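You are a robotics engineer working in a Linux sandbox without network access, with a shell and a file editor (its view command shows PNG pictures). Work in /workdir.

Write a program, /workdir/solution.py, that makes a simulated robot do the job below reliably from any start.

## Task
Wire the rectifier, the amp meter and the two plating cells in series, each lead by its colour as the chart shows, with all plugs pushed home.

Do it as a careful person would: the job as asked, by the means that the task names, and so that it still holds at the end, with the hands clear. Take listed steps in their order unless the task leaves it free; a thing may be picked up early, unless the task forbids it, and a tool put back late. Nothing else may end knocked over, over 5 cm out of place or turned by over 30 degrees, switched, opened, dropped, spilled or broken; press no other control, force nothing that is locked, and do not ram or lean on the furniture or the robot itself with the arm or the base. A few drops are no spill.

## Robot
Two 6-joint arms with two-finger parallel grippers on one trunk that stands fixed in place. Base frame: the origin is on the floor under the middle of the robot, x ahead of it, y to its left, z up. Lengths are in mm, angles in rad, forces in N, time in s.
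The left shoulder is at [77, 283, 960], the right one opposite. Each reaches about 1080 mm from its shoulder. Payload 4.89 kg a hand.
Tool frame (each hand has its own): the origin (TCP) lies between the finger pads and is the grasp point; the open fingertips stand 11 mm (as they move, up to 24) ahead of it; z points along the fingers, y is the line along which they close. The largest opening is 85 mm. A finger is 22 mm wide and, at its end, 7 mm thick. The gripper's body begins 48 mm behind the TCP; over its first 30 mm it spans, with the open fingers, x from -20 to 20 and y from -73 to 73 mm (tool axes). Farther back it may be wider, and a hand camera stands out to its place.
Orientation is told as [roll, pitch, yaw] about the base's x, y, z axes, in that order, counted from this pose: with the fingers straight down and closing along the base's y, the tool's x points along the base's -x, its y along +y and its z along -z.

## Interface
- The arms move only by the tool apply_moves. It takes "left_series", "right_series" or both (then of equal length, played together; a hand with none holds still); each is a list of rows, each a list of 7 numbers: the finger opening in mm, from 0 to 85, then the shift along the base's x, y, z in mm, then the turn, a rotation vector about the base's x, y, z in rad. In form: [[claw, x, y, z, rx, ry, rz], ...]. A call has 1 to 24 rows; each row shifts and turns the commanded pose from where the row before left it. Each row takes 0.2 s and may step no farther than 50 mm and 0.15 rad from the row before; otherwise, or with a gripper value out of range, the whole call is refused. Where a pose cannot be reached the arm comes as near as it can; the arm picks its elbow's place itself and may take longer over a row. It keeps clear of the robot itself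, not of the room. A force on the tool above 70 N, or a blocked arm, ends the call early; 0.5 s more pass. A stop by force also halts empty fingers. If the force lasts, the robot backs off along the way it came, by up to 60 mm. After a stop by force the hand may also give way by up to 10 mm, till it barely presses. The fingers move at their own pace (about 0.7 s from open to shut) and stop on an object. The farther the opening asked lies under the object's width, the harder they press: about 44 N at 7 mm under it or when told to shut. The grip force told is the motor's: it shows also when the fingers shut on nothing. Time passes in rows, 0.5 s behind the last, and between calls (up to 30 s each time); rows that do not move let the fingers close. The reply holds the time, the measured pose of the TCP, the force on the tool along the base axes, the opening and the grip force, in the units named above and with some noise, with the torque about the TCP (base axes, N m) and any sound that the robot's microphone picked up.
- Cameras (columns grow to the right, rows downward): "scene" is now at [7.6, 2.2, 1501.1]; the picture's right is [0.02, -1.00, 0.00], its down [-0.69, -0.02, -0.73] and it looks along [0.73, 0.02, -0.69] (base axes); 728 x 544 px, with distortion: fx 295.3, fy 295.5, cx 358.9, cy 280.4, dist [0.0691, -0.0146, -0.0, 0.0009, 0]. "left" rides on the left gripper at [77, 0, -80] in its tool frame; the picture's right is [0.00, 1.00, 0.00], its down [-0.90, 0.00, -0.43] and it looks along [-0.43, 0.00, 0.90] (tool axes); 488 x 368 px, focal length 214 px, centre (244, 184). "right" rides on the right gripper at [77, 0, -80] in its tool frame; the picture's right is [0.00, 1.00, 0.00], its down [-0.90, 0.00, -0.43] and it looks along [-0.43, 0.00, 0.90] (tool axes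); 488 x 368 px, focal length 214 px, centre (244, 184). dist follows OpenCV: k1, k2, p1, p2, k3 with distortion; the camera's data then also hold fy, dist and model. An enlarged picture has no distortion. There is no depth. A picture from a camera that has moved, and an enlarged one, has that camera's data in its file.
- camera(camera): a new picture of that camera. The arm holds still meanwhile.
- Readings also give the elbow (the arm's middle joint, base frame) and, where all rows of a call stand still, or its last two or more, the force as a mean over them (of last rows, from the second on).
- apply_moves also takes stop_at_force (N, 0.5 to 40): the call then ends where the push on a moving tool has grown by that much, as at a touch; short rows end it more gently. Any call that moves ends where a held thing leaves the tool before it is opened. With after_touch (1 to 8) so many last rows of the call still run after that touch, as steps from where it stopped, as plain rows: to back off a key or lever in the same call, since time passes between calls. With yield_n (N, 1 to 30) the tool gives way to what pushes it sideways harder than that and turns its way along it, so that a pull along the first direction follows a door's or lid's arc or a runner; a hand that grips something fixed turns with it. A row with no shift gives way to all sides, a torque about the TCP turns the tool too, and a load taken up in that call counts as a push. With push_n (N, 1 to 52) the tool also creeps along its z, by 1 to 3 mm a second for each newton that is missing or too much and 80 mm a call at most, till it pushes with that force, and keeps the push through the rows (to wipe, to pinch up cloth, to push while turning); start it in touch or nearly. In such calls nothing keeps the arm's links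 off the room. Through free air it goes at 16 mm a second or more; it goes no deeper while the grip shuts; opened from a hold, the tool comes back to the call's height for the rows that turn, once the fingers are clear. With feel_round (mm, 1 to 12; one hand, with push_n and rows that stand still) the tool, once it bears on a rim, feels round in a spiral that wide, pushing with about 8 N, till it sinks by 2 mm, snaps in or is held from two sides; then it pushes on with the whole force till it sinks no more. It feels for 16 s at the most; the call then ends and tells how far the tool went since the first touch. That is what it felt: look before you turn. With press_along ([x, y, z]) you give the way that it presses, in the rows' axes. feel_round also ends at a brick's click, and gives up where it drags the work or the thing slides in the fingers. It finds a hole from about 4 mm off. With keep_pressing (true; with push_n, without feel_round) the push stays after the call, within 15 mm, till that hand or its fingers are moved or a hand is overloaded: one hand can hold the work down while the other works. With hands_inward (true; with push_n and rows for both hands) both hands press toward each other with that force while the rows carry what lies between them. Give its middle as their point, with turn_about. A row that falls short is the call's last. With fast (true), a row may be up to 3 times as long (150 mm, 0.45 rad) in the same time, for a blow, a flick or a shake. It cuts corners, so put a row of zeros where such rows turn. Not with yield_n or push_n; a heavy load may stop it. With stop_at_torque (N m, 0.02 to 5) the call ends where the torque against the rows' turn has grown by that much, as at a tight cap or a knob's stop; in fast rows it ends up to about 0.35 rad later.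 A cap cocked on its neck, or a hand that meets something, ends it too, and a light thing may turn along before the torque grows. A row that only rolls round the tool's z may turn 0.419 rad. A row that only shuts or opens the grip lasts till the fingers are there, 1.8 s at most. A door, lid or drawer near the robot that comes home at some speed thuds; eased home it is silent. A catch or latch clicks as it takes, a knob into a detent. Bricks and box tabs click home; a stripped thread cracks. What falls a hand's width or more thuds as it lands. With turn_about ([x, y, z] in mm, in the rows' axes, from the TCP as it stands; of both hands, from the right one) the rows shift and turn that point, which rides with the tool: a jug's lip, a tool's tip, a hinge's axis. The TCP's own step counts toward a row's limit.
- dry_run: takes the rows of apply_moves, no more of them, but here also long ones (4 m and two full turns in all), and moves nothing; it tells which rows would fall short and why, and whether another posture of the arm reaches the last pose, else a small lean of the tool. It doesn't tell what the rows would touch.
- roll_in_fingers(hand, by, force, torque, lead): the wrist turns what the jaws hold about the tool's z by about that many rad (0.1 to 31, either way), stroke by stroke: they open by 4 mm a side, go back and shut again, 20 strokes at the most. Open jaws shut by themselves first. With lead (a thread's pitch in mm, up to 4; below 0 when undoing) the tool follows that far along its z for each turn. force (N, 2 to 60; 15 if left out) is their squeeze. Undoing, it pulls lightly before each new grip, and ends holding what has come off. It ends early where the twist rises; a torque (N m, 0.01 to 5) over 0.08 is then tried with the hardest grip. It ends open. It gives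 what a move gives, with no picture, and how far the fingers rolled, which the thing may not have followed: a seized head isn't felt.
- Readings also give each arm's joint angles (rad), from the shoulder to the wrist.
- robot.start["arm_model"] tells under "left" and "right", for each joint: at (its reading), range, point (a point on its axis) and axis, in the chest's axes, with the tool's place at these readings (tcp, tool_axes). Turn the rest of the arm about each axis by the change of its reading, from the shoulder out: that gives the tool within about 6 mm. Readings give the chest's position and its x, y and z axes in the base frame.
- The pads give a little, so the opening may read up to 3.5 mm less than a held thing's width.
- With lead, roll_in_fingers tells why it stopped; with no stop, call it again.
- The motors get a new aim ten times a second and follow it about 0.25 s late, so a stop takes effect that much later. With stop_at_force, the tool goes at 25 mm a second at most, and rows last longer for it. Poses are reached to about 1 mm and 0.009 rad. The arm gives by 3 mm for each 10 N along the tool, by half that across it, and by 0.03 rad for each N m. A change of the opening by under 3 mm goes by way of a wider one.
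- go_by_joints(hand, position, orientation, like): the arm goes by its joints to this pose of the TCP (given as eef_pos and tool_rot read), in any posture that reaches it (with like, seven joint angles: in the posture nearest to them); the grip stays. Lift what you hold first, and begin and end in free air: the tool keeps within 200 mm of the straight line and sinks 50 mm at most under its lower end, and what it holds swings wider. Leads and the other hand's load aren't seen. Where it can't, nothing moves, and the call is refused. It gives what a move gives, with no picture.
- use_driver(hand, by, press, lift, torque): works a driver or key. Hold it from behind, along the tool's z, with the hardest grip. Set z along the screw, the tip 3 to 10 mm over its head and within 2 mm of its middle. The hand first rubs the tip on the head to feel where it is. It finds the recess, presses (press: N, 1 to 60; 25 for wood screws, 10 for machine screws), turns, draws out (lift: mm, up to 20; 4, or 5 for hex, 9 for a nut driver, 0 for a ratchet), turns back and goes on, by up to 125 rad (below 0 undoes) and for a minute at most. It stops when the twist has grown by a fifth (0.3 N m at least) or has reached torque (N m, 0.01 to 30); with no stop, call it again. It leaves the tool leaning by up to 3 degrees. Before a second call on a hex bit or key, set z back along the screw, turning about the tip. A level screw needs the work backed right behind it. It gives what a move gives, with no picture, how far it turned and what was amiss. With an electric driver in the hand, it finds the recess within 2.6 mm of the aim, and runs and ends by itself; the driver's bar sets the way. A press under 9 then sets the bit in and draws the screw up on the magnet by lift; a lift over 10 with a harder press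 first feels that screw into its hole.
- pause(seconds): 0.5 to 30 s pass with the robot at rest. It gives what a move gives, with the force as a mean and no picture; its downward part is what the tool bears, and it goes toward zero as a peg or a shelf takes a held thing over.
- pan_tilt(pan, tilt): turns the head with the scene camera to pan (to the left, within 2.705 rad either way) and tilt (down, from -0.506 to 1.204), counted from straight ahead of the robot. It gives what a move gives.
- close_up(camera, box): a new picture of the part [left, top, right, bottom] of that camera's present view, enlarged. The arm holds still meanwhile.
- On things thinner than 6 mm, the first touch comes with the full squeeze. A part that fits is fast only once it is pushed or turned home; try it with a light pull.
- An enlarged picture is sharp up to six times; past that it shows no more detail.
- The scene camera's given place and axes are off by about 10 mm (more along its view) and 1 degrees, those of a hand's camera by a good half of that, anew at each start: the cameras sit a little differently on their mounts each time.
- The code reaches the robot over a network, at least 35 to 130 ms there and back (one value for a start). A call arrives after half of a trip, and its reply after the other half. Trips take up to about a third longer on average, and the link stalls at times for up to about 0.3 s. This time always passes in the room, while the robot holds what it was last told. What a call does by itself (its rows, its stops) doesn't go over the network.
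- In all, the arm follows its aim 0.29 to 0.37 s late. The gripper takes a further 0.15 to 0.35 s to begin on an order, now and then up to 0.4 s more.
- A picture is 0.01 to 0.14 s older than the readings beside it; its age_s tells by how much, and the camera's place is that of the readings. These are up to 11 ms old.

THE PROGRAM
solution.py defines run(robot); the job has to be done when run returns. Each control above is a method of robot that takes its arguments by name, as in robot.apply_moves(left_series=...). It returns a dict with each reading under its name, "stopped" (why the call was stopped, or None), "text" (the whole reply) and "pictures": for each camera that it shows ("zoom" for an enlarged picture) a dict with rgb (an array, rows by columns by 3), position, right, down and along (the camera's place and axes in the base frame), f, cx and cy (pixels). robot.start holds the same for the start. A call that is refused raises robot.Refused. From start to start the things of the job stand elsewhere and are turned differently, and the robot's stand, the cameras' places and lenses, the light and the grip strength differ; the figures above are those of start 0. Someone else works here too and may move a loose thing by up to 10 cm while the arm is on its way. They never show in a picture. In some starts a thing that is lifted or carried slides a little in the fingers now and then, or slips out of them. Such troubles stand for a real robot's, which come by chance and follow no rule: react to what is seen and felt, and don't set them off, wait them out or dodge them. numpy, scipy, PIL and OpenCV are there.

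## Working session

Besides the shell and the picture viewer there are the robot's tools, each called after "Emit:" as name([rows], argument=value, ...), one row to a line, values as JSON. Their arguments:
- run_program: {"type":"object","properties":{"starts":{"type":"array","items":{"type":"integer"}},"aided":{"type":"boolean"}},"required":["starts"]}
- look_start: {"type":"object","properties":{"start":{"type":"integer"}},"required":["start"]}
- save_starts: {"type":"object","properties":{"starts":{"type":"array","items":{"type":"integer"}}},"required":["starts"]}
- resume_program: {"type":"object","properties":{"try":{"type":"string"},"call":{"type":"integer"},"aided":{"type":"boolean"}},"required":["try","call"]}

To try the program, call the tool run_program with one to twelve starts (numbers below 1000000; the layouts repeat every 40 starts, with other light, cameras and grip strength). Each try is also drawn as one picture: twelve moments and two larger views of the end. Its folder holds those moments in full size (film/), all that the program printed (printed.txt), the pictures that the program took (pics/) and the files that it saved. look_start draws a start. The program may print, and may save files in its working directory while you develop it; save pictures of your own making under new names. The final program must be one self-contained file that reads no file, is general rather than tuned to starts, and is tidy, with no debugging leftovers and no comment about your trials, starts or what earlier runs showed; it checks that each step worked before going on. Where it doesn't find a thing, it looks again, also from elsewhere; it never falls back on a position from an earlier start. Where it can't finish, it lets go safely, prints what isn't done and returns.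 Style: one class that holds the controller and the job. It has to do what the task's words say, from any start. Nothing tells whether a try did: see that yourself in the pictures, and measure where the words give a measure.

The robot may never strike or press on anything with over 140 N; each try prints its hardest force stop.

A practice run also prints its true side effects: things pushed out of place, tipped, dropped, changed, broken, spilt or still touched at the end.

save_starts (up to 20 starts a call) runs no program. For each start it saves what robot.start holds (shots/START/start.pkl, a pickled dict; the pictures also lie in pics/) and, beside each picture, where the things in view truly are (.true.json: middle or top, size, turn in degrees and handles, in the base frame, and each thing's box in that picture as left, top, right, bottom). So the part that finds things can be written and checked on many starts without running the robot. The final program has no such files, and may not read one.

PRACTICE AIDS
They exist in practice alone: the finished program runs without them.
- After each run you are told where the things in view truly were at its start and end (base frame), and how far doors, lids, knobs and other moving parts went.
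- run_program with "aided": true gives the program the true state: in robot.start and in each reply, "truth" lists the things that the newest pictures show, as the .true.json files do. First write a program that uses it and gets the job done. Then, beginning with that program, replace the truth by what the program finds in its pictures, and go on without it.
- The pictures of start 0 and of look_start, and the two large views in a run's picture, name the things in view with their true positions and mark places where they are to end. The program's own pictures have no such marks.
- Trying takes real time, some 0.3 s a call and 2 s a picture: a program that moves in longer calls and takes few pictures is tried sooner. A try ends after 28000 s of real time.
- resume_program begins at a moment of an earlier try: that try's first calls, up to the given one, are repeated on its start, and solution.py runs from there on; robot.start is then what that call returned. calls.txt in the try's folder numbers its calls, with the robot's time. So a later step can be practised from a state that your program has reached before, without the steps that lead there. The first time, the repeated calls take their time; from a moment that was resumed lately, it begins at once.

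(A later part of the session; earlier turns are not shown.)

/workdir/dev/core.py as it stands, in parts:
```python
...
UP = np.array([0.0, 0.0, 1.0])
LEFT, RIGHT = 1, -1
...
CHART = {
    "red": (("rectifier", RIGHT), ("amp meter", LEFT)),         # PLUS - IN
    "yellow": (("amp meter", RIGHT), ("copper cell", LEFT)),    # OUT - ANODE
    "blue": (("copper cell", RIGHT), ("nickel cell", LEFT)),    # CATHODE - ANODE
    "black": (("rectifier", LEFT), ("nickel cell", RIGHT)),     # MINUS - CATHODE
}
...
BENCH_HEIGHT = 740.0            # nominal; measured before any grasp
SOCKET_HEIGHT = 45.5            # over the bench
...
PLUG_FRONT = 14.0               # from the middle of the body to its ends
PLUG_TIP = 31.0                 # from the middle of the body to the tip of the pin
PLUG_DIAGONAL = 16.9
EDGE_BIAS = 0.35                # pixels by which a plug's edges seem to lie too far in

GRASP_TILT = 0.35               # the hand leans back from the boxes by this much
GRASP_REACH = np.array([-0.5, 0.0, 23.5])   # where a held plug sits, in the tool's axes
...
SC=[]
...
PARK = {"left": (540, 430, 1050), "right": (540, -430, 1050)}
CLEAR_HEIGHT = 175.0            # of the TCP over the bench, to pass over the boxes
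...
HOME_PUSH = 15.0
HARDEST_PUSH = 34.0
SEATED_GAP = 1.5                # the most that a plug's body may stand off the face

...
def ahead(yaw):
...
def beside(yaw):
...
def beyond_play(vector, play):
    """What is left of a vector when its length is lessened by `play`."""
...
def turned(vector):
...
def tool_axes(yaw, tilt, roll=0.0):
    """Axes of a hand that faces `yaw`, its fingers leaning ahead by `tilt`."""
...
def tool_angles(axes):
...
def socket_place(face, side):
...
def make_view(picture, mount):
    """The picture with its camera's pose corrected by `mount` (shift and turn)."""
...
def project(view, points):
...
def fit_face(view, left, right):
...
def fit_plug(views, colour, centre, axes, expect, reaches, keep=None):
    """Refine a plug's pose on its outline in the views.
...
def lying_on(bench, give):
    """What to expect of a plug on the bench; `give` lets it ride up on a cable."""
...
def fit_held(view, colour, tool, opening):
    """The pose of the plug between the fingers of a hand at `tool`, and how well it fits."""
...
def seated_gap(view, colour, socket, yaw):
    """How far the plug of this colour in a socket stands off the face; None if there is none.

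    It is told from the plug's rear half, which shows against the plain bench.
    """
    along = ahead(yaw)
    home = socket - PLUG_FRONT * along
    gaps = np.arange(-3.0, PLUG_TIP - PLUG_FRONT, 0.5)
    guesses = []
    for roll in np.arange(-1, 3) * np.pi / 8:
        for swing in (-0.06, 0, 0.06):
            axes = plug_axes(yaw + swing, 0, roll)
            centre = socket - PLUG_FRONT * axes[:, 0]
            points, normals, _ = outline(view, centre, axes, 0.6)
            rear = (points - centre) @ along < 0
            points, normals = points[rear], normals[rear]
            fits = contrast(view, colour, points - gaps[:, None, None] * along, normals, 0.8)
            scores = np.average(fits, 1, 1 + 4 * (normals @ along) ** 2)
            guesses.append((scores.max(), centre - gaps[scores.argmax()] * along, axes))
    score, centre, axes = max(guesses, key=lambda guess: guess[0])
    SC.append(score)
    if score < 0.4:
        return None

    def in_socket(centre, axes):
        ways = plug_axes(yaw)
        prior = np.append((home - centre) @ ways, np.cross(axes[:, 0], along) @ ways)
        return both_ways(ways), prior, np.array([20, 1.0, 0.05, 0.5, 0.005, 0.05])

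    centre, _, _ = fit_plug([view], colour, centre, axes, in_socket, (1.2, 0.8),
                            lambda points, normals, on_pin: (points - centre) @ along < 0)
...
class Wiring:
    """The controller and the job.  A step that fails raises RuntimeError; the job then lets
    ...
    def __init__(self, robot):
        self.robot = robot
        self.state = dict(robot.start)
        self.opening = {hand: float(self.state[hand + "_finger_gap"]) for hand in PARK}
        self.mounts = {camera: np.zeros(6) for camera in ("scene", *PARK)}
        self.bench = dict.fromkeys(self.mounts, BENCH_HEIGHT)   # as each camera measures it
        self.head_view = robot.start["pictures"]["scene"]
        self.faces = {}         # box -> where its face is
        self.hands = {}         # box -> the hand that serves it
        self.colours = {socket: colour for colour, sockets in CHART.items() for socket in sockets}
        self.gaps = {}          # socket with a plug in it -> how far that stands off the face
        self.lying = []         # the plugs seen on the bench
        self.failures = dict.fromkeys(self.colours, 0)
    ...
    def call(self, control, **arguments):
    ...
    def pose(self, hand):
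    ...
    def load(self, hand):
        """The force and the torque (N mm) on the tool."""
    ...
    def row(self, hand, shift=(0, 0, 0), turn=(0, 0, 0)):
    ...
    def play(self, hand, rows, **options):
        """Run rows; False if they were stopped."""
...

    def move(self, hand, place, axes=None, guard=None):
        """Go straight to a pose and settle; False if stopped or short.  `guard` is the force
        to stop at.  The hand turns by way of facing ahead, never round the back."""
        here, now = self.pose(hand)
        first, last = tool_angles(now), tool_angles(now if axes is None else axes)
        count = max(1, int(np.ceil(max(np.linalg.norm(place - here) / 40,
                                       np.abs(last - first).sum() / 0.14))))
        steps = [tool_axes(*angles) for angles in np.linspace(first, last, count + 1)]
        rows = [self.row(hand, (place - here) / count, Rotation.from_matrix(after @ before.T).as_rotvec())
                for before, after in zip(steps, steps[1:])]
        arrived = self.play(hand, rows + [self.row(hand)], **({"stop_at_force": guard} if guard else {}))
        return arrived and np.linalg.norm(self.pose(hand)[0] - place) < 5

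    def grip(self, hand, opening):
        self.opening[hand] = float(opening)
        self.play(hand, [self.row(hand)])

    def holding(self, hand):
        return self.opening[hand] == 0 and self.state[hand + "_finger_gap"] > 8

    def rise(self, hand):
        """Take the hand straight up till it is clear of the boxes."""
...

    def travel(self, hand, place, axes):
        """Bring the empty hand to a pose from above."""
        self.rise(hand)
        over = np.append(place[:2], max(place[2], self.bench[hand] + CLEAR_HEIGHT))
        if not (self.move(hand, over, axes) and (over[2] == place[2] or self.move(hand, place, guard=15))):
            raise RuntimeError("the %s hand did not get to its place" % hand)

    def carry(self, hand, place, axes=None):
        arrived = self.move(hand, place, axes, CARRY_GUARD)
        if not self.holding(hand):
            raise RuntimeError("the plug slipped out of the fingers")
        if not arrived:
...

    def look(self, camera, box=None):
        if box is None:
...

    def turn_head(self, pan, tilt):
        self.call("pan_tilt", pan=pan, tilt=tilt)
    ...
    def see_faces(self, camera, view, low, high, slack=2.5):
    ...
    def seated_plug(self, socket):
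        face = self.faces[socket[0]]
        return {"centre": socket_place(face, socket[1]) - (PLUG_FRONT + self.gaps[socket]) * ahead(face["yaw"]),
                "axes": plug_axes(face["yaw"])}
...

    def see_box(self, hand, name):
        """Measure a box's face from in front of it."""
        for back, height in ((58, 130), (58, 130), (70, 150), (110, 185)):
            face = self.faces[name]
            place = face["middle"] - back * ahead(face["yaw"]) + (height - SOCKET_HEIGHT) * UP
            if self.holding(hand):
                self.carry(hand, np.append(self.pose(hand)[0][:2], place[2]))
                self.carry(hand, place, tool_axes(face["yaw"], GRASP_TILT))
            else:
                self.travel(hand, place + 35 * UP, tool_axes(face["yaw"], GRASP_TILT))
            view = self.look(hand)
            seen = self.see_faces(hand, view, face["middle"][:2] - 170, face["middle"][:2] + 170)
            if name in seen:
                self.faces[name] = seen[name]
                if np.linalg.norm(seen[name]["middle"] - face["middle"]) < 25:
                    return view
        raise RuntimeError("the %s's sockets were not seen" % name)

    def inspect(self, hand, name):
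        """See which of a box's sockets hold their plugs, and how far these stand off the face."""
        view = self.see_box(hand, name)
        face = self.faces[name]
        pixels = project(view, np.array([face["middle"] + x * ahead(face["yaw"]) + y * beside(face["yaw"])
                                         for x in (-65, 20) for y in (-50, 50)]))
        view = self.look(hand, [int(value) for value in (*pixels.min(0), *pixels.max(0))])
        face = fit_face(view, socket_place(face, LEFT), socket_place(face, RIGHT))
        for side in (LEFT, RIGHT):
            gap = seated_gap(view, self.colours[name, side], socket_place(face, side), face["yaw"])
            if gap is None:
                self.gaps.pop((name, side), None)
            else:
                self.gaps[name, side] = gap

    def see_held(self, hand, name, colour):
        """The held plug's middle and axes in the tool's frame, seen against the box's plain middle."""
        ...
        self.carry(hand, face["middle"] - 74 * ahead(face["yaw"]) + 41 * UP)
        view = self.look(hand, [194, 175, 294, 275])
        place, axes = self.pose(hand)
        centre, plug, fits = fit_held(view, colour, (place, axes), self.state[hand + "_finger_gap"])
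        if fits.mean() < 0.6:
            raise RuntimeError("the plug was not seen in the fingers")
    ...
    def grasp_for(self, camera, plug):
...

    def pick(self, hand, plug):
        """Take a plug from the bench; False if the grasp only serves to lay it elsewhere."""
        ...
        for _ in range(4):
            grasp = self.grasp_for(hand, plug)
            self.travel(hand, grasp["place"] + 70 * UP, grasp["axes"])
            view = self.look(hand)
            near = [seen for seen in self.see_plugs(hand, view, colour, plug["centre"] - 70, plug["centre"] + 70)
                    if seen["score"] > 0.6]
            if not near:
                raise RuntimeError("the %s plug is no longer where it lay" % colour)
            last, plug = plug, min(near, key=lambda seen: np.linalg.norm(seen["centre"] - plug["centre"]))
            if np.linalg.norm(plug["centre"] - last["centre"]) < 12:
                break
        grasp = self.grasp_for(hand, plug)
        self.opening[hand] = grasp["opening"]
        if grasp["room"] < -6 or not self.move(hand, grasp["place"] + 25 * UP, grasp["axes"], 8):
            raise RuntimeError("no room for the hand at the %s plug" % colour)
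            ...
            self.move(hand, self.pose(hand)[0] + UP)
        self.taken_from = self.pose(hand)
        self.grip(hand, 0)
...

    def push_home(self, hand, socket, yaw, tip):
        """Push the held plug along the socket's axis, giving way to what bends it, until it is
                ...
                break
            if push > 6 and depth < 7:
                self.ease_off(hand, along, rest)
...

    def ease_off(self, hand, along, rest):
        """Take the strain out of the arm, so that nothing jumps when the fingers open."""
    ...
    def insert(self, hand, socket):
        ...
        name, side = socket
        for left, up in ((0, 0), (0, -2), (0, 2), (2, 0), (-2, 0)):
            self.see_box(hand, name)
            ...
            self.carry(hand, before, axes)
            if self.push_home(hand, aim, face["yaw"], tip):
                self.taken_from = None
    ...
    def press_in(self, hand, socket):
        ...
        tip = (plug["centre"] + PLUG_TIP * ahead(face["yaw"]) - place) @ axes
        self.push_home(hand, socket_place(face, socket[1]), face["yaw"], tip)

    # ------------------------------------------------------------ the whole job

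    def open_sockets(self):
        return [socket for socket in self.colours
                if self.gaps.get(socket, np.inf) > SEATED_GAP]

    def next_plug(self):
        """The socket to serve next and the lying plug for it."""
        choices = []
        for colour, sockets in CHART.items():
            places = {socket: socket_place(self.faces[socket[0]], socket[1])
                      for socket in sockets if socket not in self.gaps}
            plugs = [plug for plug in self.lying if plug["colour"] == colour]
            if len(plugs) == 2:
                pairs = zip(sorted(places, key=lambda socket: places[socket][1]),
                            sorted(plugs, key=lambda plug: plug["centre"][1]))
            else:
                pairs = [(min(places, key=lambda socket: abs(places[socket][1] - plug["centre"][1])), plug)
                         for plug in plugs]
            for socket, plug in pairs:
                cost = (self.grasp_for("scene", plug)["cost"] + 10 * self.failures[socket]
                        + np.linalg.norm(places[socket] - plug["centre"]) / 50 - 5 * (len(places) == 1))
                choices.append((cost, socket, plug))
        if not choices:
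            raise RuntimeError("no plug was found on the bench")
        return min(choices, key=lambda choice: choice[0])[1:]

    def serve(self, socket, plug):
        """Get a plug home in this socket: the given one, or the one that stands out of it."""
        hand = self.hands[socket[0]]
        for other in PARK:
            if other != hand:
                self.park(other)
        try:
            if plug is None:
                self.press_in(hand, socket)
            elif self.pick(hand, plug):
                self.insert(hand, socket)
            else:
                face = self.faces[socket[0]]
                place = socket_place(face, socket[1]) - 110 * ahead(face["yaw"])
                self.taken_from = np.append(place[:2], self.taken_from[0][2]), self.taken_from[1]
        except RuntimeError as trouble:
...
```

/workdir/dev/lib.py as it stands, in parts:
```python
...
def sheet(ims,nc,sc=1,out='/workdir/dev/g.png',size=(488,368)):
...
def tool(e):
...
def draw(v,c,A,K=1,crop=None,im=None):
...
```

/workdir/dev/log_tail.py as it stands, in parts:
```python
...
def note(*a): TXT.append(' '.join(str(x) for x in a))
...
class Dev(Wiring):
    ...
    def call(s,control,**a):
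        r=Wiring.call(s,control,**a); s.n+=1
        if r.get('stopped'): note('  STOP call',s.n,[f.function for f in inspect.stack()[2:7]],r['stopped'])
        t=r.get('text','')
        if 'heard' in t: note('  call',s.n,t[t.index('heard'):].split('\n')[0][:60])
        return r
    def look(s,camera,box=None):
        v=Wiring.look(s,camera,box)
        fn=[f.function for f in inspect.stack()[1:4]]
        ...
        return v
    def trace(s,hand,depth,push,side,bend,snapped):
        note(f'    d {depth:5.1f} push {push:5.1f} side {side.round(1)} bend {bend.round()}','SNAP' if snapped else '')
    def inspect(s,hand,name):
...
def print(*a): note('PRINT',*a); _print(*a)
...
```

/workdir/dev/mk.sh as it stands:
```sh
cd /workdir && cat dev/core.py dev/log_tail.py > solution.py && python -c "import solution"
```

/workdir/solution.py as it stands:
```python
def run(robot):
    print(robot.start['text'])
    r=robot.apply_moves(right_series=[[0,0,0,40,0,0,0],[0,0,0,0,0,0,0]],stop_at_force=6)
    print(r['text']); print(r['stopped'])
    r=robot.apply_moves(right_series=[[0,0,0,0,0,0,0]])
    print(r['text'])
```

```bash
cd /workdir/dev; python - <<'EOF'
s=open('core.py').read()
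def rep(a,b,n=1):
    global s
    assert s.count(a)>=1,a
    s=s.replace(a,b)
def between(a,b,new):
    global s
    i=s.index(a); j=s.index(b,i); s=s[:i]+new+s[j:]
rep("SC=[]\n",""); rep("    SC.append(score)\n","")
rep("SEATED_GAP = 1.5                # the most that a plug's body may stand off the face","SEATED_GAP = 2.0                # the most that a plug may seem to stand out when it is home")
rep("PLUG_DIAGONAL = 16.9\n","PLUG_SEAT = 15.3                # from the middle of the body to the face, when it is home\nPLUG_DIAGONAL = 16.9\n")
rep('''    """How far the plug of this colour in a socket stands off the face; None if there is none.''','''    """How far the plug of this colour stands out of a socket; None if there is none.''')
rep("home = socket - PLUG_FRONT * along","home = socket - PLUG_SEAT * along")
rep("centre = socket - PLUG_FRONT * axes[:, 0]","centre = socket - PLUG_SEAT * axes[:, 0]")
rep("    if score < 0.4:\n        return None","    if score < 0.45:\n        return None")
rep("(PLUG_FRONT + self.gaps[socket])","(PLUG_SEAT + self.gaps[socket])")
between("    def move(self","    def grip(self",'''    def move(self, hand, place, axes=None, guard=None):
        """Go straight to a pose and settle; False if stopped or short.  `guard` is the force
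        to stop at.  The hand turns by way of facing ahead, never round the back."""
        last = tool_angles(self.pose(hand)[1] if axes is None else axes)
        for _ in range(2):
            here, now = self.pose(hand)
            first = tool_angles(now)
            count = int(max(np.linalg.norm(place - here) / 40, np.abs(last - first).sum() / 0.14)) + 1
            steps = [tool_axes(*angles) for angles in np.linspace(first, last, count + 1)]
            rows = [self.row(hand, (place - here) / count, Rotation.from_matrix(after @ before.T).as_rotvec())
                    for before, after in zip(steps, steps[1:])]
            if not self.play(hand, rows + [self.row(hand)], **({"stop_at_force": guard} if guard else {})):
                return False
            short = np.linalg.norm(self.pose(hand)[0] - place)
            if short < 2.5 or (guard and np.linalg.norm(self.load(hand)[0]) > guard):
                break
        return short < 4

''')
between("    def travel(self","    def carry(self",'''    def travel(self, hand, place, axes):
        """Bring the empty hand to a pose, or as near as it reaches, from above."""
        self.rise(hand)
        over = np.append(place[:2], max(place[2], self.bench[hand] + CLEAR_HEIGHT))
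        self.move(hand, over, axes)
        if over[2] > place[2] and not self.state["stopped"]:
            self.move(hand, place, axes, guard=15)
        if self.state["stopped"]:
            raise RuntimeError("the %s hand met something on its way" % hand)

''')
between("    def look(self","    def turn_head(self",'''    def look(self, camera, points=None):
        """A new view; given points, it is enlarged to the part that holds them."""
        if points is None:
            picture = self.call("camera", camera=camera)["pictures"][camera]
        else:
            whole = self.head_picture if camera == "scene" else self.hand_picture(camera)
            pixels = project(make_view(whole, self.mounts[camera]), np.array(points))
            box = np.clip([pixels.min(0), pixels.max(0) + 1], 0, whole["rgb"].shape[1::-1])
            picture = self.call("close_up", camera=camera, box=box.astype(int).ravel().tolist())["pictures"]["zoom"]
        return make_view(picture, self.mounts[camera])

    def hand_picture(self, hand):
        """The hand's first picture, with its camera's data moved to where the hand is now."""
        picture = self.robot.start["pictures"][hand]
        (start, start_axes), (place, axes) = self.start_poses[hand], self.pose(hand)
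        turn = axes @ start_axes.T
        return dict(picture, position=place + turn @ (picture["position"] - start),
                    **{name: turn @ picture[name] for name in ("right", "down", "along")})

    def overview(self, low, high):
        """This part of the bench from the head."""
        return self.look("scene", [[x, y, BENCH_HEIGHT + z] for x in (low[0], high[0])
                                   for y in (low[1], high[1]) for z in (0, 80)])

''')
rep("self.head_view","self.head_picture")
rep('''        self.faces = {}         # box''','''        self.start_poses = {hand: self.pose(hand) for hand in PARK}
        self.faces = {}         # box''')
rep('''        self.lying = []         # the plugs''','''        self.pressed = set()    # the sockets whose plugs were felt to go home
        self.lying = []         # the plugs''')
between("    def see_box(self","    def see_held(self",'''    def see_box(self, hand, name):
        """Measure a box's face from in front of it."""
        for back, height in ((58, 130), (58, 130), (70, 150), (110, 185)):
            face = self.faces[name]
            place = face["middle"] - back * ahead(face["yaw"]) + (height - SOCKET_HEIGHT) * UP
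            if self.holding(hand):
                self.carry(hand, np.append(self.pose(hand)[0][:2], place[2]))
                self.carry(hand, place, tool_axes(face["yaw"], GRASP_TILT))
            else:
                self.travel(hand, place + 45 * UP, tool_axes(face["yaw"], GRASP_TILT))
            seen = self.see_faces(hand, self.look(hand), face["middle"][:2] - 170, face["middle"][:2] + 170)
            if name in seen:
                self.faces[name] = seen[name]
                if np.linalg.norm(seen[name]["middle"] - face["middle"]) < 25:
                    return seen[name]
        raise RuntimeError("the %s's sockets were not seen" % name)

    def inspect(self, hand, name):
        """See which of a box's sockets hold their plugs, and how far these stand out."""
        face = self.see_box(hand, name)
        middle, yaw = face["middle"], face["yaw"]
        self.travel(hand, middle - 20 * ahead(yaw) + (CLEAR_HEIGHT - SOCKET_HEIGHT) * UP, tool_axes(yaw, 0.1))
        view = self.look(hand, [middle + x * ahead(yaw) + y * beside(yaw) for x in (-65, 20) for y in (-55, 55)])
        face = fit_face(view, socket_place(face, LEFT), socket_place(face, RIGHT))
        for side in (LEFT, RIGHT):
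            socket = name, side
            self.gaps[socket] = seated_gap(view, self.colours[socket], socket_place(face, side), face["yaw"])
            if self.gaps[socket] is None:
                del self.gaps[socket]
            if self.gaps.get(socket, np.inf) > SEATED_GAP:
                self.pressed.discard(socket)

''')
between("        view = self.look(hand, [194","        centre, plug, fits = fit_held",'''        place, axes = self.pose(hand)
        view = self.look(hand, [place + axes @ (GRASP_REACH + (0, y, z)) for y in (-25, 25) for z in (-34, 32)])
''')
between("        grasp = self.grasp_for(hand, plug)\n        self.opening[hand] = grasp","        self.taken_from = self.pose",'''        grasp = self.grasp_for(hand, plug)
        self.opening[hand] = grasp["opening"]
        if grasp["room"] < -6 or not self.move(hand, grasp["place"] + 25 * UP, grasp["axes"], 8):
            raise RuntimeError("no room for the hand at the %s plug" % colour)
        grasp = self.grasp_for(hand, self.see_closer(hand, view, plug))
        self.opening[hand] = grasp["opening"]
        self.move(hand, grasp["place"] + 14 * UP, grasp["axes"], 8)
        self.move(hand, grasp["place"], guard=6)
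        if self.state["stopped"] or self.load(hand)[0, 2] > 2.5:
            if self.pose(hand)[0][2] > grasp["place"][2] + 6:
                raise RuntimeError("a finger came down on something beside the %s plug" % colour)
            self.play(hand, [self.row(hand, (0.8 + 0.4 * max(self.load(hand)[0, 2], 0)) * UP), self.row(hand)])
''')
rep('''    def pick(self, hand, plug):''','''    def see_closer(self, hand, view, plug):
        """Check from lower down that a plug seen in `view` is still there, and measure its height."""
        views, guess = [view, self.look(hand)], (plug["colour"], plug["centre"], plug["axes"])
        expect = lying_on(self.bench[hand], 2)
        if fit_plug(views[1:], *guess, expect, (3, 2, 1.2))[2].mean() < 0.25:
            raise RuntimeError("the %s plug has moved" % plug["colour"])
        centre, axes, fits = fit_plug(views, *guess, expect, (3, 2, 1.2))
        raised = centre[2] > plug["centre"][2] + 1.5
        return dict(plug, centre=centre, axes=axes) if fits.mean() > 0.7 and raised else plug

    def pick(self, hand, plug):''')
rep('''            if push > 6 and depth < 7:''','''            if push > 6 and depth < 6:''')
between("    def push_home(self","    def ease_off(self",'''    def push_home(self, hand, socket, aim, tip):
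        """Push the held plug in at `aim`, giving way to what bends it, until it is home.
        `tip` is the pin's end in the tool's frame.  False if the pin met the face."""
        self.call("pause", seconds=0.5)
        rest, start = self.load(hand), self.pose(hand)[0]
        along = axis = ahead(self.faces[socket[0]]["yaw"])
        since_snap, push, shift, turn = 0, 0.0, np.zeros(3), np.zeros(3)
        for _ in range(60):
            step = (2.5 if push < 3 else 1.5) * along
            self.play(hand, [self.row(hand, step + shift, turn), self.row(hand), self.row(hand)])
            since_snap += since_snap > 0 or "snap" in self.state["text"]
            place, axes = self.pose(hand)
            force, torque = self.load(hand) - rest
            along = turned(turn) @ along
            off, pin = place + axes @ tip - aim, axes @ tip - 8 * along
            push, depth = -force @ along, off @ axis
            sideways, bending = force + push * along, torque - np.cross(pin, force)
            self.trace(hand, depth, push, sideways, bending, since_snap, off @ np.cross(UP, axis), off[2])
            missed = push > 6 and depth < 6
            if (missed or since_snap > 2 or push > (HOME_PUSH if since_snap else HARDEST_PUSH)
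                    or not self.holding(hand) or np.linalg.norm(place - start) > 65):
                break
            bending -= along * (bending @ along)
            turn = np.clip(beyond_play(bending, 40) / 8000, -0.03, 0.03) * (depth > 5)
            shift = np.clip(beyond_play(sideways, 1.0) / 8, -1, 1) - np.cross(turn, pin)
            if depth < -2 and push < 2:
                shift = np.clip(depth * axis - off, -1.5, 1.5)
        if since_snap:
            self.pressed.add(socket)
        self.ease_off(hand, rest)
        return not missed

''')
rep("    def ease_off(self, hand, along, rest):","    def ease_off(self, hand, rest):")
rep('''            self.see_box(hand, name)
            centre, plug = self.see_held(hand, name, self.colours[socket])
            face = self.faces[name]
''','''            face = self.see_box(hand, name)
            centre, plug = self.see_held(hand, name, self.colours[socket])
''')
rep("((0, 0), (0, -2), (0, 2), (2, 0), (-2, 0))","((0, 0), (0, 2), (0, -2), (2, 0), (-2, 0))")
rep('''self.push_home(hand, aim, face["yaw"], tip)''','''self.push_home(hand, socket, aim, tip)''')
rep('''        self.push_home(hand, socket_place(face, socket[1]), face["yaw"], tip)
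''','''        if self.push_home(hand, socket, socket_place(face, socket[1]), tip):
            self.pressed.add(socket)
''')
between("    def open_sockets(self","    def serve(self",'''    def open_sockets(self):
        return [socket for socket in self.colours if not (socket in self.gaps and socket in self.pressed)]

    def place_of(self, socket):
        return socket_place(self.faces[socket[0]], socket[1])

    def pairs(self, colour):
        """Which of a lead's lying plugs goes to which of its empty sockets."""
        sockets = sorted((socket for socket in CHART[colour] if socket not in self.gaps),
                         key=lambda socket: self.place_of(socket)[1])
        plugs = sorted((plug for plug in self.lying if plug["colour"] == colour),
                       key=lambda plug: plug["centre"][1])
        if len(plugs) == len(sockets):
            return list(zip(sockets, plugs))
        return [(min(sockets, key=lambda socket: abs(self.place_of(socket)[1] - plug["centre"][1])), plug)
                for plug in plugs]

    def awkwardness(self, socket, plug):
        """How ill it suits to take this plug next.  A begun lead is finished first, and no
        lead should come to hang over a plug that has yet to be picked up."""
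        colour, place = plug["colour"], self.place_of(socket)
        other = next(end for end in CHART[colour] if end != socket)
        cost = (self.grasp_for("scene", plug)["cost"] + 12 * self.failures[socket]
                + np.linalg.norm(place - plug["centre"]) / 50)
        if other in self.gaps:
            return cost - 15
        toward = np.sign(self.place_of(other)[1] - place[1])
        span = abs(self.place_of(other)[1] - place[1])
        for lying in self.lying:
            across = toward * (lying["centre"][1] - place[1])
            if lying["colour"] == colour:
                cost += 20 * (lying is not plug and across < 40)
            elif place[0] - lying["centre"][0] < 190:
                under = -25 < across < span + 25 if span < 200 else min(abs(across), abs(across - span)) < 45
                cost += 4 * under
        beside_other = (other[0], -other[1])
        return cost + 3 * (beside_other in self.gaps) + 4 * (span > 200)

    def next_plug(self):
        """The socket to serve next and the lying plug for it."""
        choices = [pair for colour in CHART for pair in self.pairs(colour)]
        if not choices:
            raise RuntimeError("no plug was found on the bench")
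        return min(choices, key=lambda pair: self.awkwardness(*pair))

''')
open('core.py','w').write(s)
s=open('log_tail.py').read()
rep("def look(s,camera,box=None):\n        v=Wiring.look(s,camera,box)","def look(s,camera,points=None):\n        v=Wiring.look(s,camera,points); box=None")
rep("def trace(s,hand,depth,push,side,bend,snapped):","def trace(s,hand,depth,push,side,bend,snapped,oy,oz):")
rep("f'    d {depth:5.1f} push","f'    d {depth:5.1f} off {oy:4.1f} {oz:4.1f} push")
rep("        t=r.get('text','')","        for k in r:\n            if 'reach' in k: note('  REACH',s.n,[f.function for f in inspect.stack()[3:6]],r[k])\n        t=r.get('text','')")
rep("r['stopped'])","r['stopped'][:90])")
open('log_tail.py','w').write(s)
EOF
sh mk.sh
cat > chk.py <<'EOF'
import sys,re,glob
# summary of traces
for run in sys.argv[1:]:
    L=open(run+'/trace.txt').read().split('\n'); offs=[]; got=False; n=0; mx=0; miss=0; held=0
    for l in L:
        if l.startswith('serve'): n+=1
        if l.startswith('  held'): got=False; held+=1
        m=re.match(r'    d +(\S+) off +(\S+) +(\S+) push +(\S+)',l)
        if m:
            d,y,z,p=map(float,m.groups()); mx=max(mx,p)
            if d>8 and not got: got=True; offs.append(f'{y:.1f},{z:.1f}')
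    print(run.split('/')[-1],'serves',n,'held',held,'maxpush',mx,'offs',' '.join(offs))
    for l in L:
        if l.startswith(('PRINT','  REACH','  STOP')) and 'All plugs' not in l or ('heard' in l and 'snap' not in l): print('     ',l[:170])
EOF
```

```text
(no output)
```

Emit:
run_program(starts=[0,1,2,4,5,6], aided=true)

```text
start 0: the program ran to its end; ended at 630 s after 420 calls; force stops 0; side effects: none; picture: runs/012_start0/film.png
truly, at the start (base frame, mm): red lead middle [675.0, 189.0, 743.0]; red plug middle [766.0, 234.0, 746.0], turned -92.0 degrees; red plug middle [763.0, 139.0, 746.0], turned -92.0 degrees; yellow lead middle [712.0, -37.0, 743.0]; yellow plug middle [774.0, 44.0, 746.0], turned -66.0 degrees; yellow plug middle [814.0, -43.0, 746.0], turned -66.0 degrees; blue lead middle [644.0, -181.0, 743.0]; blue plug middle [733.0, -134.0, 746.0], turned -90.0 degrees; blue plug middle [733.0, -229.0, 746.0], turned -90.0 degrees; black lead middle [641.0, 16.0, 742.0]; black plug middle [808.0, 306.0, 746.0], turned -94.0 degrees; black plug middle [768.0, -293.0, 746.0], turned -94.0 degrees; rectifier middle [925.0, 269.0, 799.0], turned -82.0 degrees
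truly, at the end (base frame, mm): red lead middle [776.0, 168.0, 774.0]; red plug middle [868.0, 228.0, 785.0], turned -82.0 degrees; red plug middle [860.0, 123.0, 785.0], turned -81.0 degrees; yellow lead middle [781.0, 9.0, 773.0]; yellow plug middle [869.0, 60.0, 785.0], turned -82.0 degrees; yellow plug middle [870.0, -31.0, 785.0], turned -89.0 degrees; blue lead middle [776.0, -145.0, 773.0]; blue plug middle [871.0, -95.0, 785.0], turned -89.0 degrees; blue plug middle [856.0, -195.0, 785.0], turned -84.0 degrees; black lead middle [688.0, 14.0, 752.0]; black plug middle [859.0, 291.0, 785.0], turned -82.0 degrees; black plug middle [862.0, -259.0, 785.0], turned -85.0 degrees
All plugs are home.

start 1: the program ran to its end; ended at 675 s after 429 calls; force stops 0; side effects: none; picture: runs/012_start1/film.png
truly, at the start (base frame, mm): red lead middle [731.0, 200.0, 743.0]; red plug middle [812.0, 259.0, 746.0], turned -84.0 degrees; red plug middle [827.0, 165.0, 746.0], turned -82.0 degrees; yellow lead middle [620.0, -38.0, 746.0]; yellow plug middle [712.0, 7.0, 746.0], turned -92.0 degrees; yellow plug middle [707.0, -89.0, 746.0], turned -92.0 degrees; blue lead middle [673.0, -258.0, 743.0]; blue plug middle [747.0, -188.0, 746.0], turned -74.0 degrees; blue plug middle [772.0, -280.0, 746.0], turned -74.0 degrees; black lead middle [643.0, -87.0, 743.0]; black plug middle [803.0, 206.0, 746.0], turned -91.0 degrees; black plug middle [774.0, -393.0, 746.0], turned -93.0 degrees; rectifier middle [928.0, 165.0, 799.0], turned -86.0 degrees; nickel cell middle [915.0, -319.0, 801.0], turned -95.0 degrees; amp meter middle [923.0, -6.0, 794.0], turned -81.0 degrees
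truly, at the end (base frame, mm): red lead middle [778.0, 67.0, 768.0]; red plug middle [868.0, 129.0, 785.0], turned -86.0 degrees; red plug middle [860.0, 15.0, 785.0], turned -81.0 degrees; yellow lead middle [783.0, -93.0, 773.0]; yellow plug middle [870.0, -48.0, 785.0], turned -81.0 degrees; yellow plug middle [873.0, -126.0, 785.0], turned -90.0 degrees; blue lead middle [778.0, -229.0, 773.0]; blue plug middle [873.0, -190.0, 785.0], turned -90.0 degrees; blue plug middle [858.0, -282.0, 785.0], turned -95.0 degrees; black lead middle [681.0, -81.0, 753.0]; black plug middle [864.0, 193.0, 785.0], turned -86.0 degrees; black plug middle [853.0, -346.0, 785.0], turned -95.0 degrees
All plugs are home.

start 2: the program ran to its end; ended at 671 s after 448 calls; force stops 0; side effects: none; picture: runs/012_start2/film.png
truly, at the start (base frame, mm): red lead middle [677.0, 172.0, 743.0]; red plug middle [778.0, 166.0, 746.0], turned -121.0 degrees; red plug middle [729.0, 85.0, 746.0], turned -121.0 degrees; yellow lead middle [731.0, -135.0, 743.0]; yellow plug middle [806.0, -66.0, 746.0], turned -76.0 degrees; yellow plug middle [829.0, -159.0, 746.0], turned -76.0 degrees; blue lead middle [661.0, -227.0, 743.0]; blue plug middle [759.0, -202.0, 746.0], turned -103.0 degrees; blue plug middle [737.0, -295.0, 746.0], turned -103.0 degrees; black lead middle [611.0, -51.0, 740.0]; black plug middle [793.0, 229.0, 746.0], turned -97.0 degrees; black plug middle [718.0, -367.0, 746.0], turned -97.0 degrees
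truly, at the end (base frame, mm): red lead middle [775.0, 65.0, 774.0]; red plug middle [852.0, 123.0, 785.0], turned -85.0 degrees; red plug middle [873.0, 24.0, 785.0], turned -90.0 degrees; yellow lead middle [785.0, -86.0, 773.0]; yellow plug middle [873.0, -40.0, 785.0], turned -90.0 degrees; yellow plug middle [873.0, -131.0, 785.0], turned -90.0 degrees; blue lead middle [782.0, -244.0, 774.0]; blue plug middle [873.0, -195.0, 785.0], turned -90.0 degrees; blue plug middle [866.0, -303.0, 785.0], turned -93.0 degrees; black lead middle [679.0, -80.0, 752.0]; black plug middle [846.0, 187.0, 785.0], turned -85.0 degrees; black plug middle [861.0, -366.0, 785.0], turned -95.0 degrees
All plugs are home.

start 4: the program ran to its end; ended at 802 s after 527 calls; force stops 0; side effects: none; picture: runs/012_start4/film.png
truly, at the start (base frame, mm): red lead middle [612.0, 161.0, 744.0]; red plug middle [687.0, 229.0, 746.0], turned -75.0 degrees; red plug middle [710.0, 137.0, 746.0], turned -77.0 degrees; yellow lead middle [629.0, 47.0, 743.0]; yellow plug middle [730.0, 54.0, 746.0], turned -114.0 degrees; yellow plug middle [691.0, -33.0, 746.0], turned -114.0 degrees; blue lead middle [665.0, -208.0, 743.0]; blue plug middle [718.0, -123.0, 746.0], turned -60.0 degrees; blue plug middle [766.0, -205.0, 746.0], turned -60.0 degrees; black lead middle [597.0, 34.0, 743.0]; black plug middle [753.0, 329.0, 746.0], turned -90.0 degrees; black plug middle [737.0, -270.0, 746.0], turned -92.0 degrees; rectifier middle [861.0, 211.0, 799.0], turned -90.0 degrees
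truly, at the end (base frame, mm): red lead middle [726.0, 117.0, 767.0]; red plug middle [799.0, 179.0, 785.0], turned -90.0 degrees; red plug middle [823.0, 74.0, 785.0], turned -90.0 degrees; yellow lead middle [734.0, -31.0, 773.0]; yellow plug middle [823.0, 10.0, 785.0], turned -90.0 degrees; yellow plug middle [822.0, -75.0, 785.0], turned -93.0 degrees; blue lead middle [730.0, -196.0, 772.0]; blue plug middle [818.0, -139.0, 785.0], turned -93.0 degrees; blue plug middle [815.0, -254.0, 785.0], turned -85.0 degrees; black lead middle [691.0, -20.0, 754.0]; black plug middle [799.0, 244.0, 785.0], turned -91.0 degrees; black plug middle [821.0, -318.0, 785.0], turned -85.0 degrees; nickel cell middle [879.0, -281.0, 801.0], turned -85.0 degrees
black lead at the rectifier: the plug was not seen in the fingers
All plugs are home.

start 5: the program ran to its end; ended at 674 s after 448 calls; force stops 0; side effects: none; picture: runs/012_start5/film.png
truly, at the start (base frame, mm): red lead middle [682.0, 253.0, 743.0]; red plug middle [755.0, 324.0, 746.0], turned -74.0 degrees; red plug middle [781.0, 233.0, 746.0], turned -74.0 degrees; yellow lead middle [665.0, 73.0, 744.0]; yellow plug middle [733.0, 144.0, 746.0], turned -74.0 degrees; yellow plug middle [769.0, 53.0, 746.0], turned -75.0 degrees; blue lead middle [718.0, -30.0, 743.0]; blue plug middle [818.0, -16.0, 746.0], turned -110.0 degrees; blue plug middle [786.0, -106.0, 746.0], turned -110.0 degrees; black lead middle [643.0, 52.0, 743.0]; black plug middle [740.0, 373.0, 746.0], turned -77.0 degrees; black plug middle [830.0, -220.0, 746.0], turned -81.0 degrees; rectifier middle [919.0, 324.0, 799.0], turned -88.0 degrees
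truly, at the end (base frame, mm): red lead middle [772.0, 222.0, 774.0]; red plug middle [858.0, 290.0, 785.0], turned -88.0 degrees; red plug middle [859.0, 167.0, 785.0], turned -80.0 degrees; yellow lead middle [784.0, 52.0, 765.0]; yellow plug middle [869.0, 104.0, 785.0], turned -81.0 degrees; yellow plug middle [871.0, 14.0, 785.0], turned -89.0 degrees; blue lead middle [784.0, -94.0, 773.0]; blue plug middle [873.0, -50.0, 785.0], turned -89.0 degrees; blue plug middle [871.0, -139.0, 785.0], turned -90.0 degrees; black lead middle [731.0, 74.0, 753.0]; black plug middle [856.0, 354.0, 785.0], turned -89.0 degrees; black plug middle [871.0, -203.0, 785.0], turned -91.0 degrees
All plugs are home.

start 6: the program ran to its end; ended at 696 s after 461 calls; force stops 0; side effects: none; picture: runs/012_start6/film.png
truly, at the start (base frame, mm): red lead middle [610.0, 212.0, 743.0]; red plug middle [694.0, 268.0, 746.0], turned -84.0 degrees; red plug middle [704.0, 173.0, 746.0], turned -84.0 degrees; yellow lead middle [536.0, 63.0, 743.0]; yellow plug middle [631.0, 99.0, 746.0], turned -97.0 degrees; yellow plug middle [619.0, 4.0, 746.0], turned -97.0 degrees; blue lead middle [618.0, -193.0, 743.0]; blue plug middle [719.0, -184.0, 746.0], turned -113.0 degrees; blue plug middle [682.0, -272.0, 746.0], turned -113.0 degrees; black lead middle [491.0, -67.0, 688.0]; black plug middle [625.0, 222.0, 748.0], turned -76.0 degrees; black plug middle [621.0, -363.0, 748.0], turned -108.0 degrees; rectifier middle [826.0, 175.0, 799.0], turned -85.0 degrees; amp meter middle [816.0, 3.0, 794.0], turned -84.0 degrees
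truly, at the end (base frame, mm): red lead middle [676.0, 76.0, 769.0]; red plug middle [767.0, 138.0, 785.0], turned -85.0 degrees; red plug middle [757.0, 26.0, 785.0], turned -82.0 degrees; yellow lead middle [681.0, -88.0, 773.0]; yellow plug middle [766.0, -38.0, 785.0], turned -82.0 degrees; yellow plug middle [772.0, -128.0, 785.0], turned -92.0 degrees; blue lead middle [673.0, -230.0, 773.0]; blue plug middle [770.0, -192.0, 785.0], turned -92.0 degrees; blue plug middle [752.0, -283.0, 785.0], turned -93.0 degrees; black lead middle [572.0, -82.0, 760.0]; black plug middle [762.0, 202.0, 785.0], turned -82.0 degrees; black plug middle [749.0, -347.0, 785.0], turned -115.0 degrees; nickel cell middle [812.0, -318.0, 801.0], turned -93.0 degrees; carbon pad middle [790.0, 595.0, 744.0], turned -90.0 degrees
black lead at the rectifier: the plug sits askew in the fingers
All plugs are home.
```

```bash
cd /workdir; python dev/chk.py runs/012_*; grep -h "held" runs/012_start4/trace.txt runs/012_start6/trace.txt | grep black; cd dev; python - <<'EOF'
from lib import *
ims=[]
for s in (4,6):
    log=load(f'../runs/012_start{s}')
    for i,e in enumerate(log):
        if e['tag']=='see_held' and e['colour']=='black' and e['cam']=='left':
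            v=view(e); c,A,q=fit_held(v,'black',tool(e),e['st']['left_finger_gap'])
            ims+=[(log[k]['pic']['rgb'],f'{s}:{k}') for k in (i-3,i-2)]+[(draw(v,c,A),f'{i}')]
    ims+=[(log[-1]['pic']['rgb'],'end'),(log[-7]['pic']['rgb'],'end')]
sheet(ims,4,1)
EOF
```

```text
012_start0 serves 8 held 8 maxpush 16.7 offs 0.0,0.1 -0.2,-0.3 -0.0,0.8 -0.2,0.5 -0.1,1.1 -0.1,1.1 -0.2,0.2 -0.2,-0.0
012_start1 serves 8 held 8 maxpush 19.4 offs 0.3,0.7 0.5,0.9 0.5,0.5 0.8,0.1 0.5,-0.1 -0.0,0.3 0.1,0.4 0.1,0.1
012_start2 serves 8 held 8 maxpush 20.1 offs -0.3,-0.2 -0.1,0.1 -0.0,0.5 0.2,0.1 0.0,0.3 0.1,0.6 0.5,0.8 0.3,0.0
012_start4 serves 9 held 10 maxpush 17.4 offs 0.6,-0.4 -0.4,-0.8 0.3,-0.4 0.3,-1.6 0.5,0.5 0.6,0.5 0.4,-0.2 0.1,-0.4
      PRINT black lead at the rectifier: the plug was not seen in the fingers
        STOP call 291 ['play', 'move', 'lay_down', 'let_go', 'serve'] stopped in row 3 (left hand): the force on the tool changed by as much as was asked; the c
012_start5 serves 8 held 8 maxpush 20.6 offs 0.4,0.8 0.5,0.1 0.7,0.6 0.9,0.6 0.5,0.1 0.8,-0.1 0.5,0.5 -0.2,0.0
012_start6 serves 9 held 9 maxpush 19.0 offs 0.3,0.9 0.6,0.8 0.2,0.2 0.2,-0.2 -1.0,-0.5 -0.2,-0.2 0.1,0.5 0.1,0.1
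      PRINT black lead at the rectifier: the plug sits askew in the fingers
  held black gap 12.0 at [-14.63  -0.45  40.08] ang [ 2.7 43.9 -3.8] q 0.49
  held black gap 12.2 at [-1.06  0.69 24.48] ang [ 0.1  0.7 -2.5] q 0.90
  held black gap 12.1 at [-1.09 -1.03 26.03] ang [0.4 2.2 0.4] q 0.83
  held black gap 12.0 at [-1.9   0.41 23.57] ang [ 0.5  0.9 -1.7] q 0.80
  held black gap 11.9 at [-12.19  -0.34  25.69] ang [ -0.5 -25.9  -2.3] q 0.92
  held black gap 12.3 at [-0.27 -0.66 23.75] ang [-1.1  1.3 -3.9] q 0.84
```

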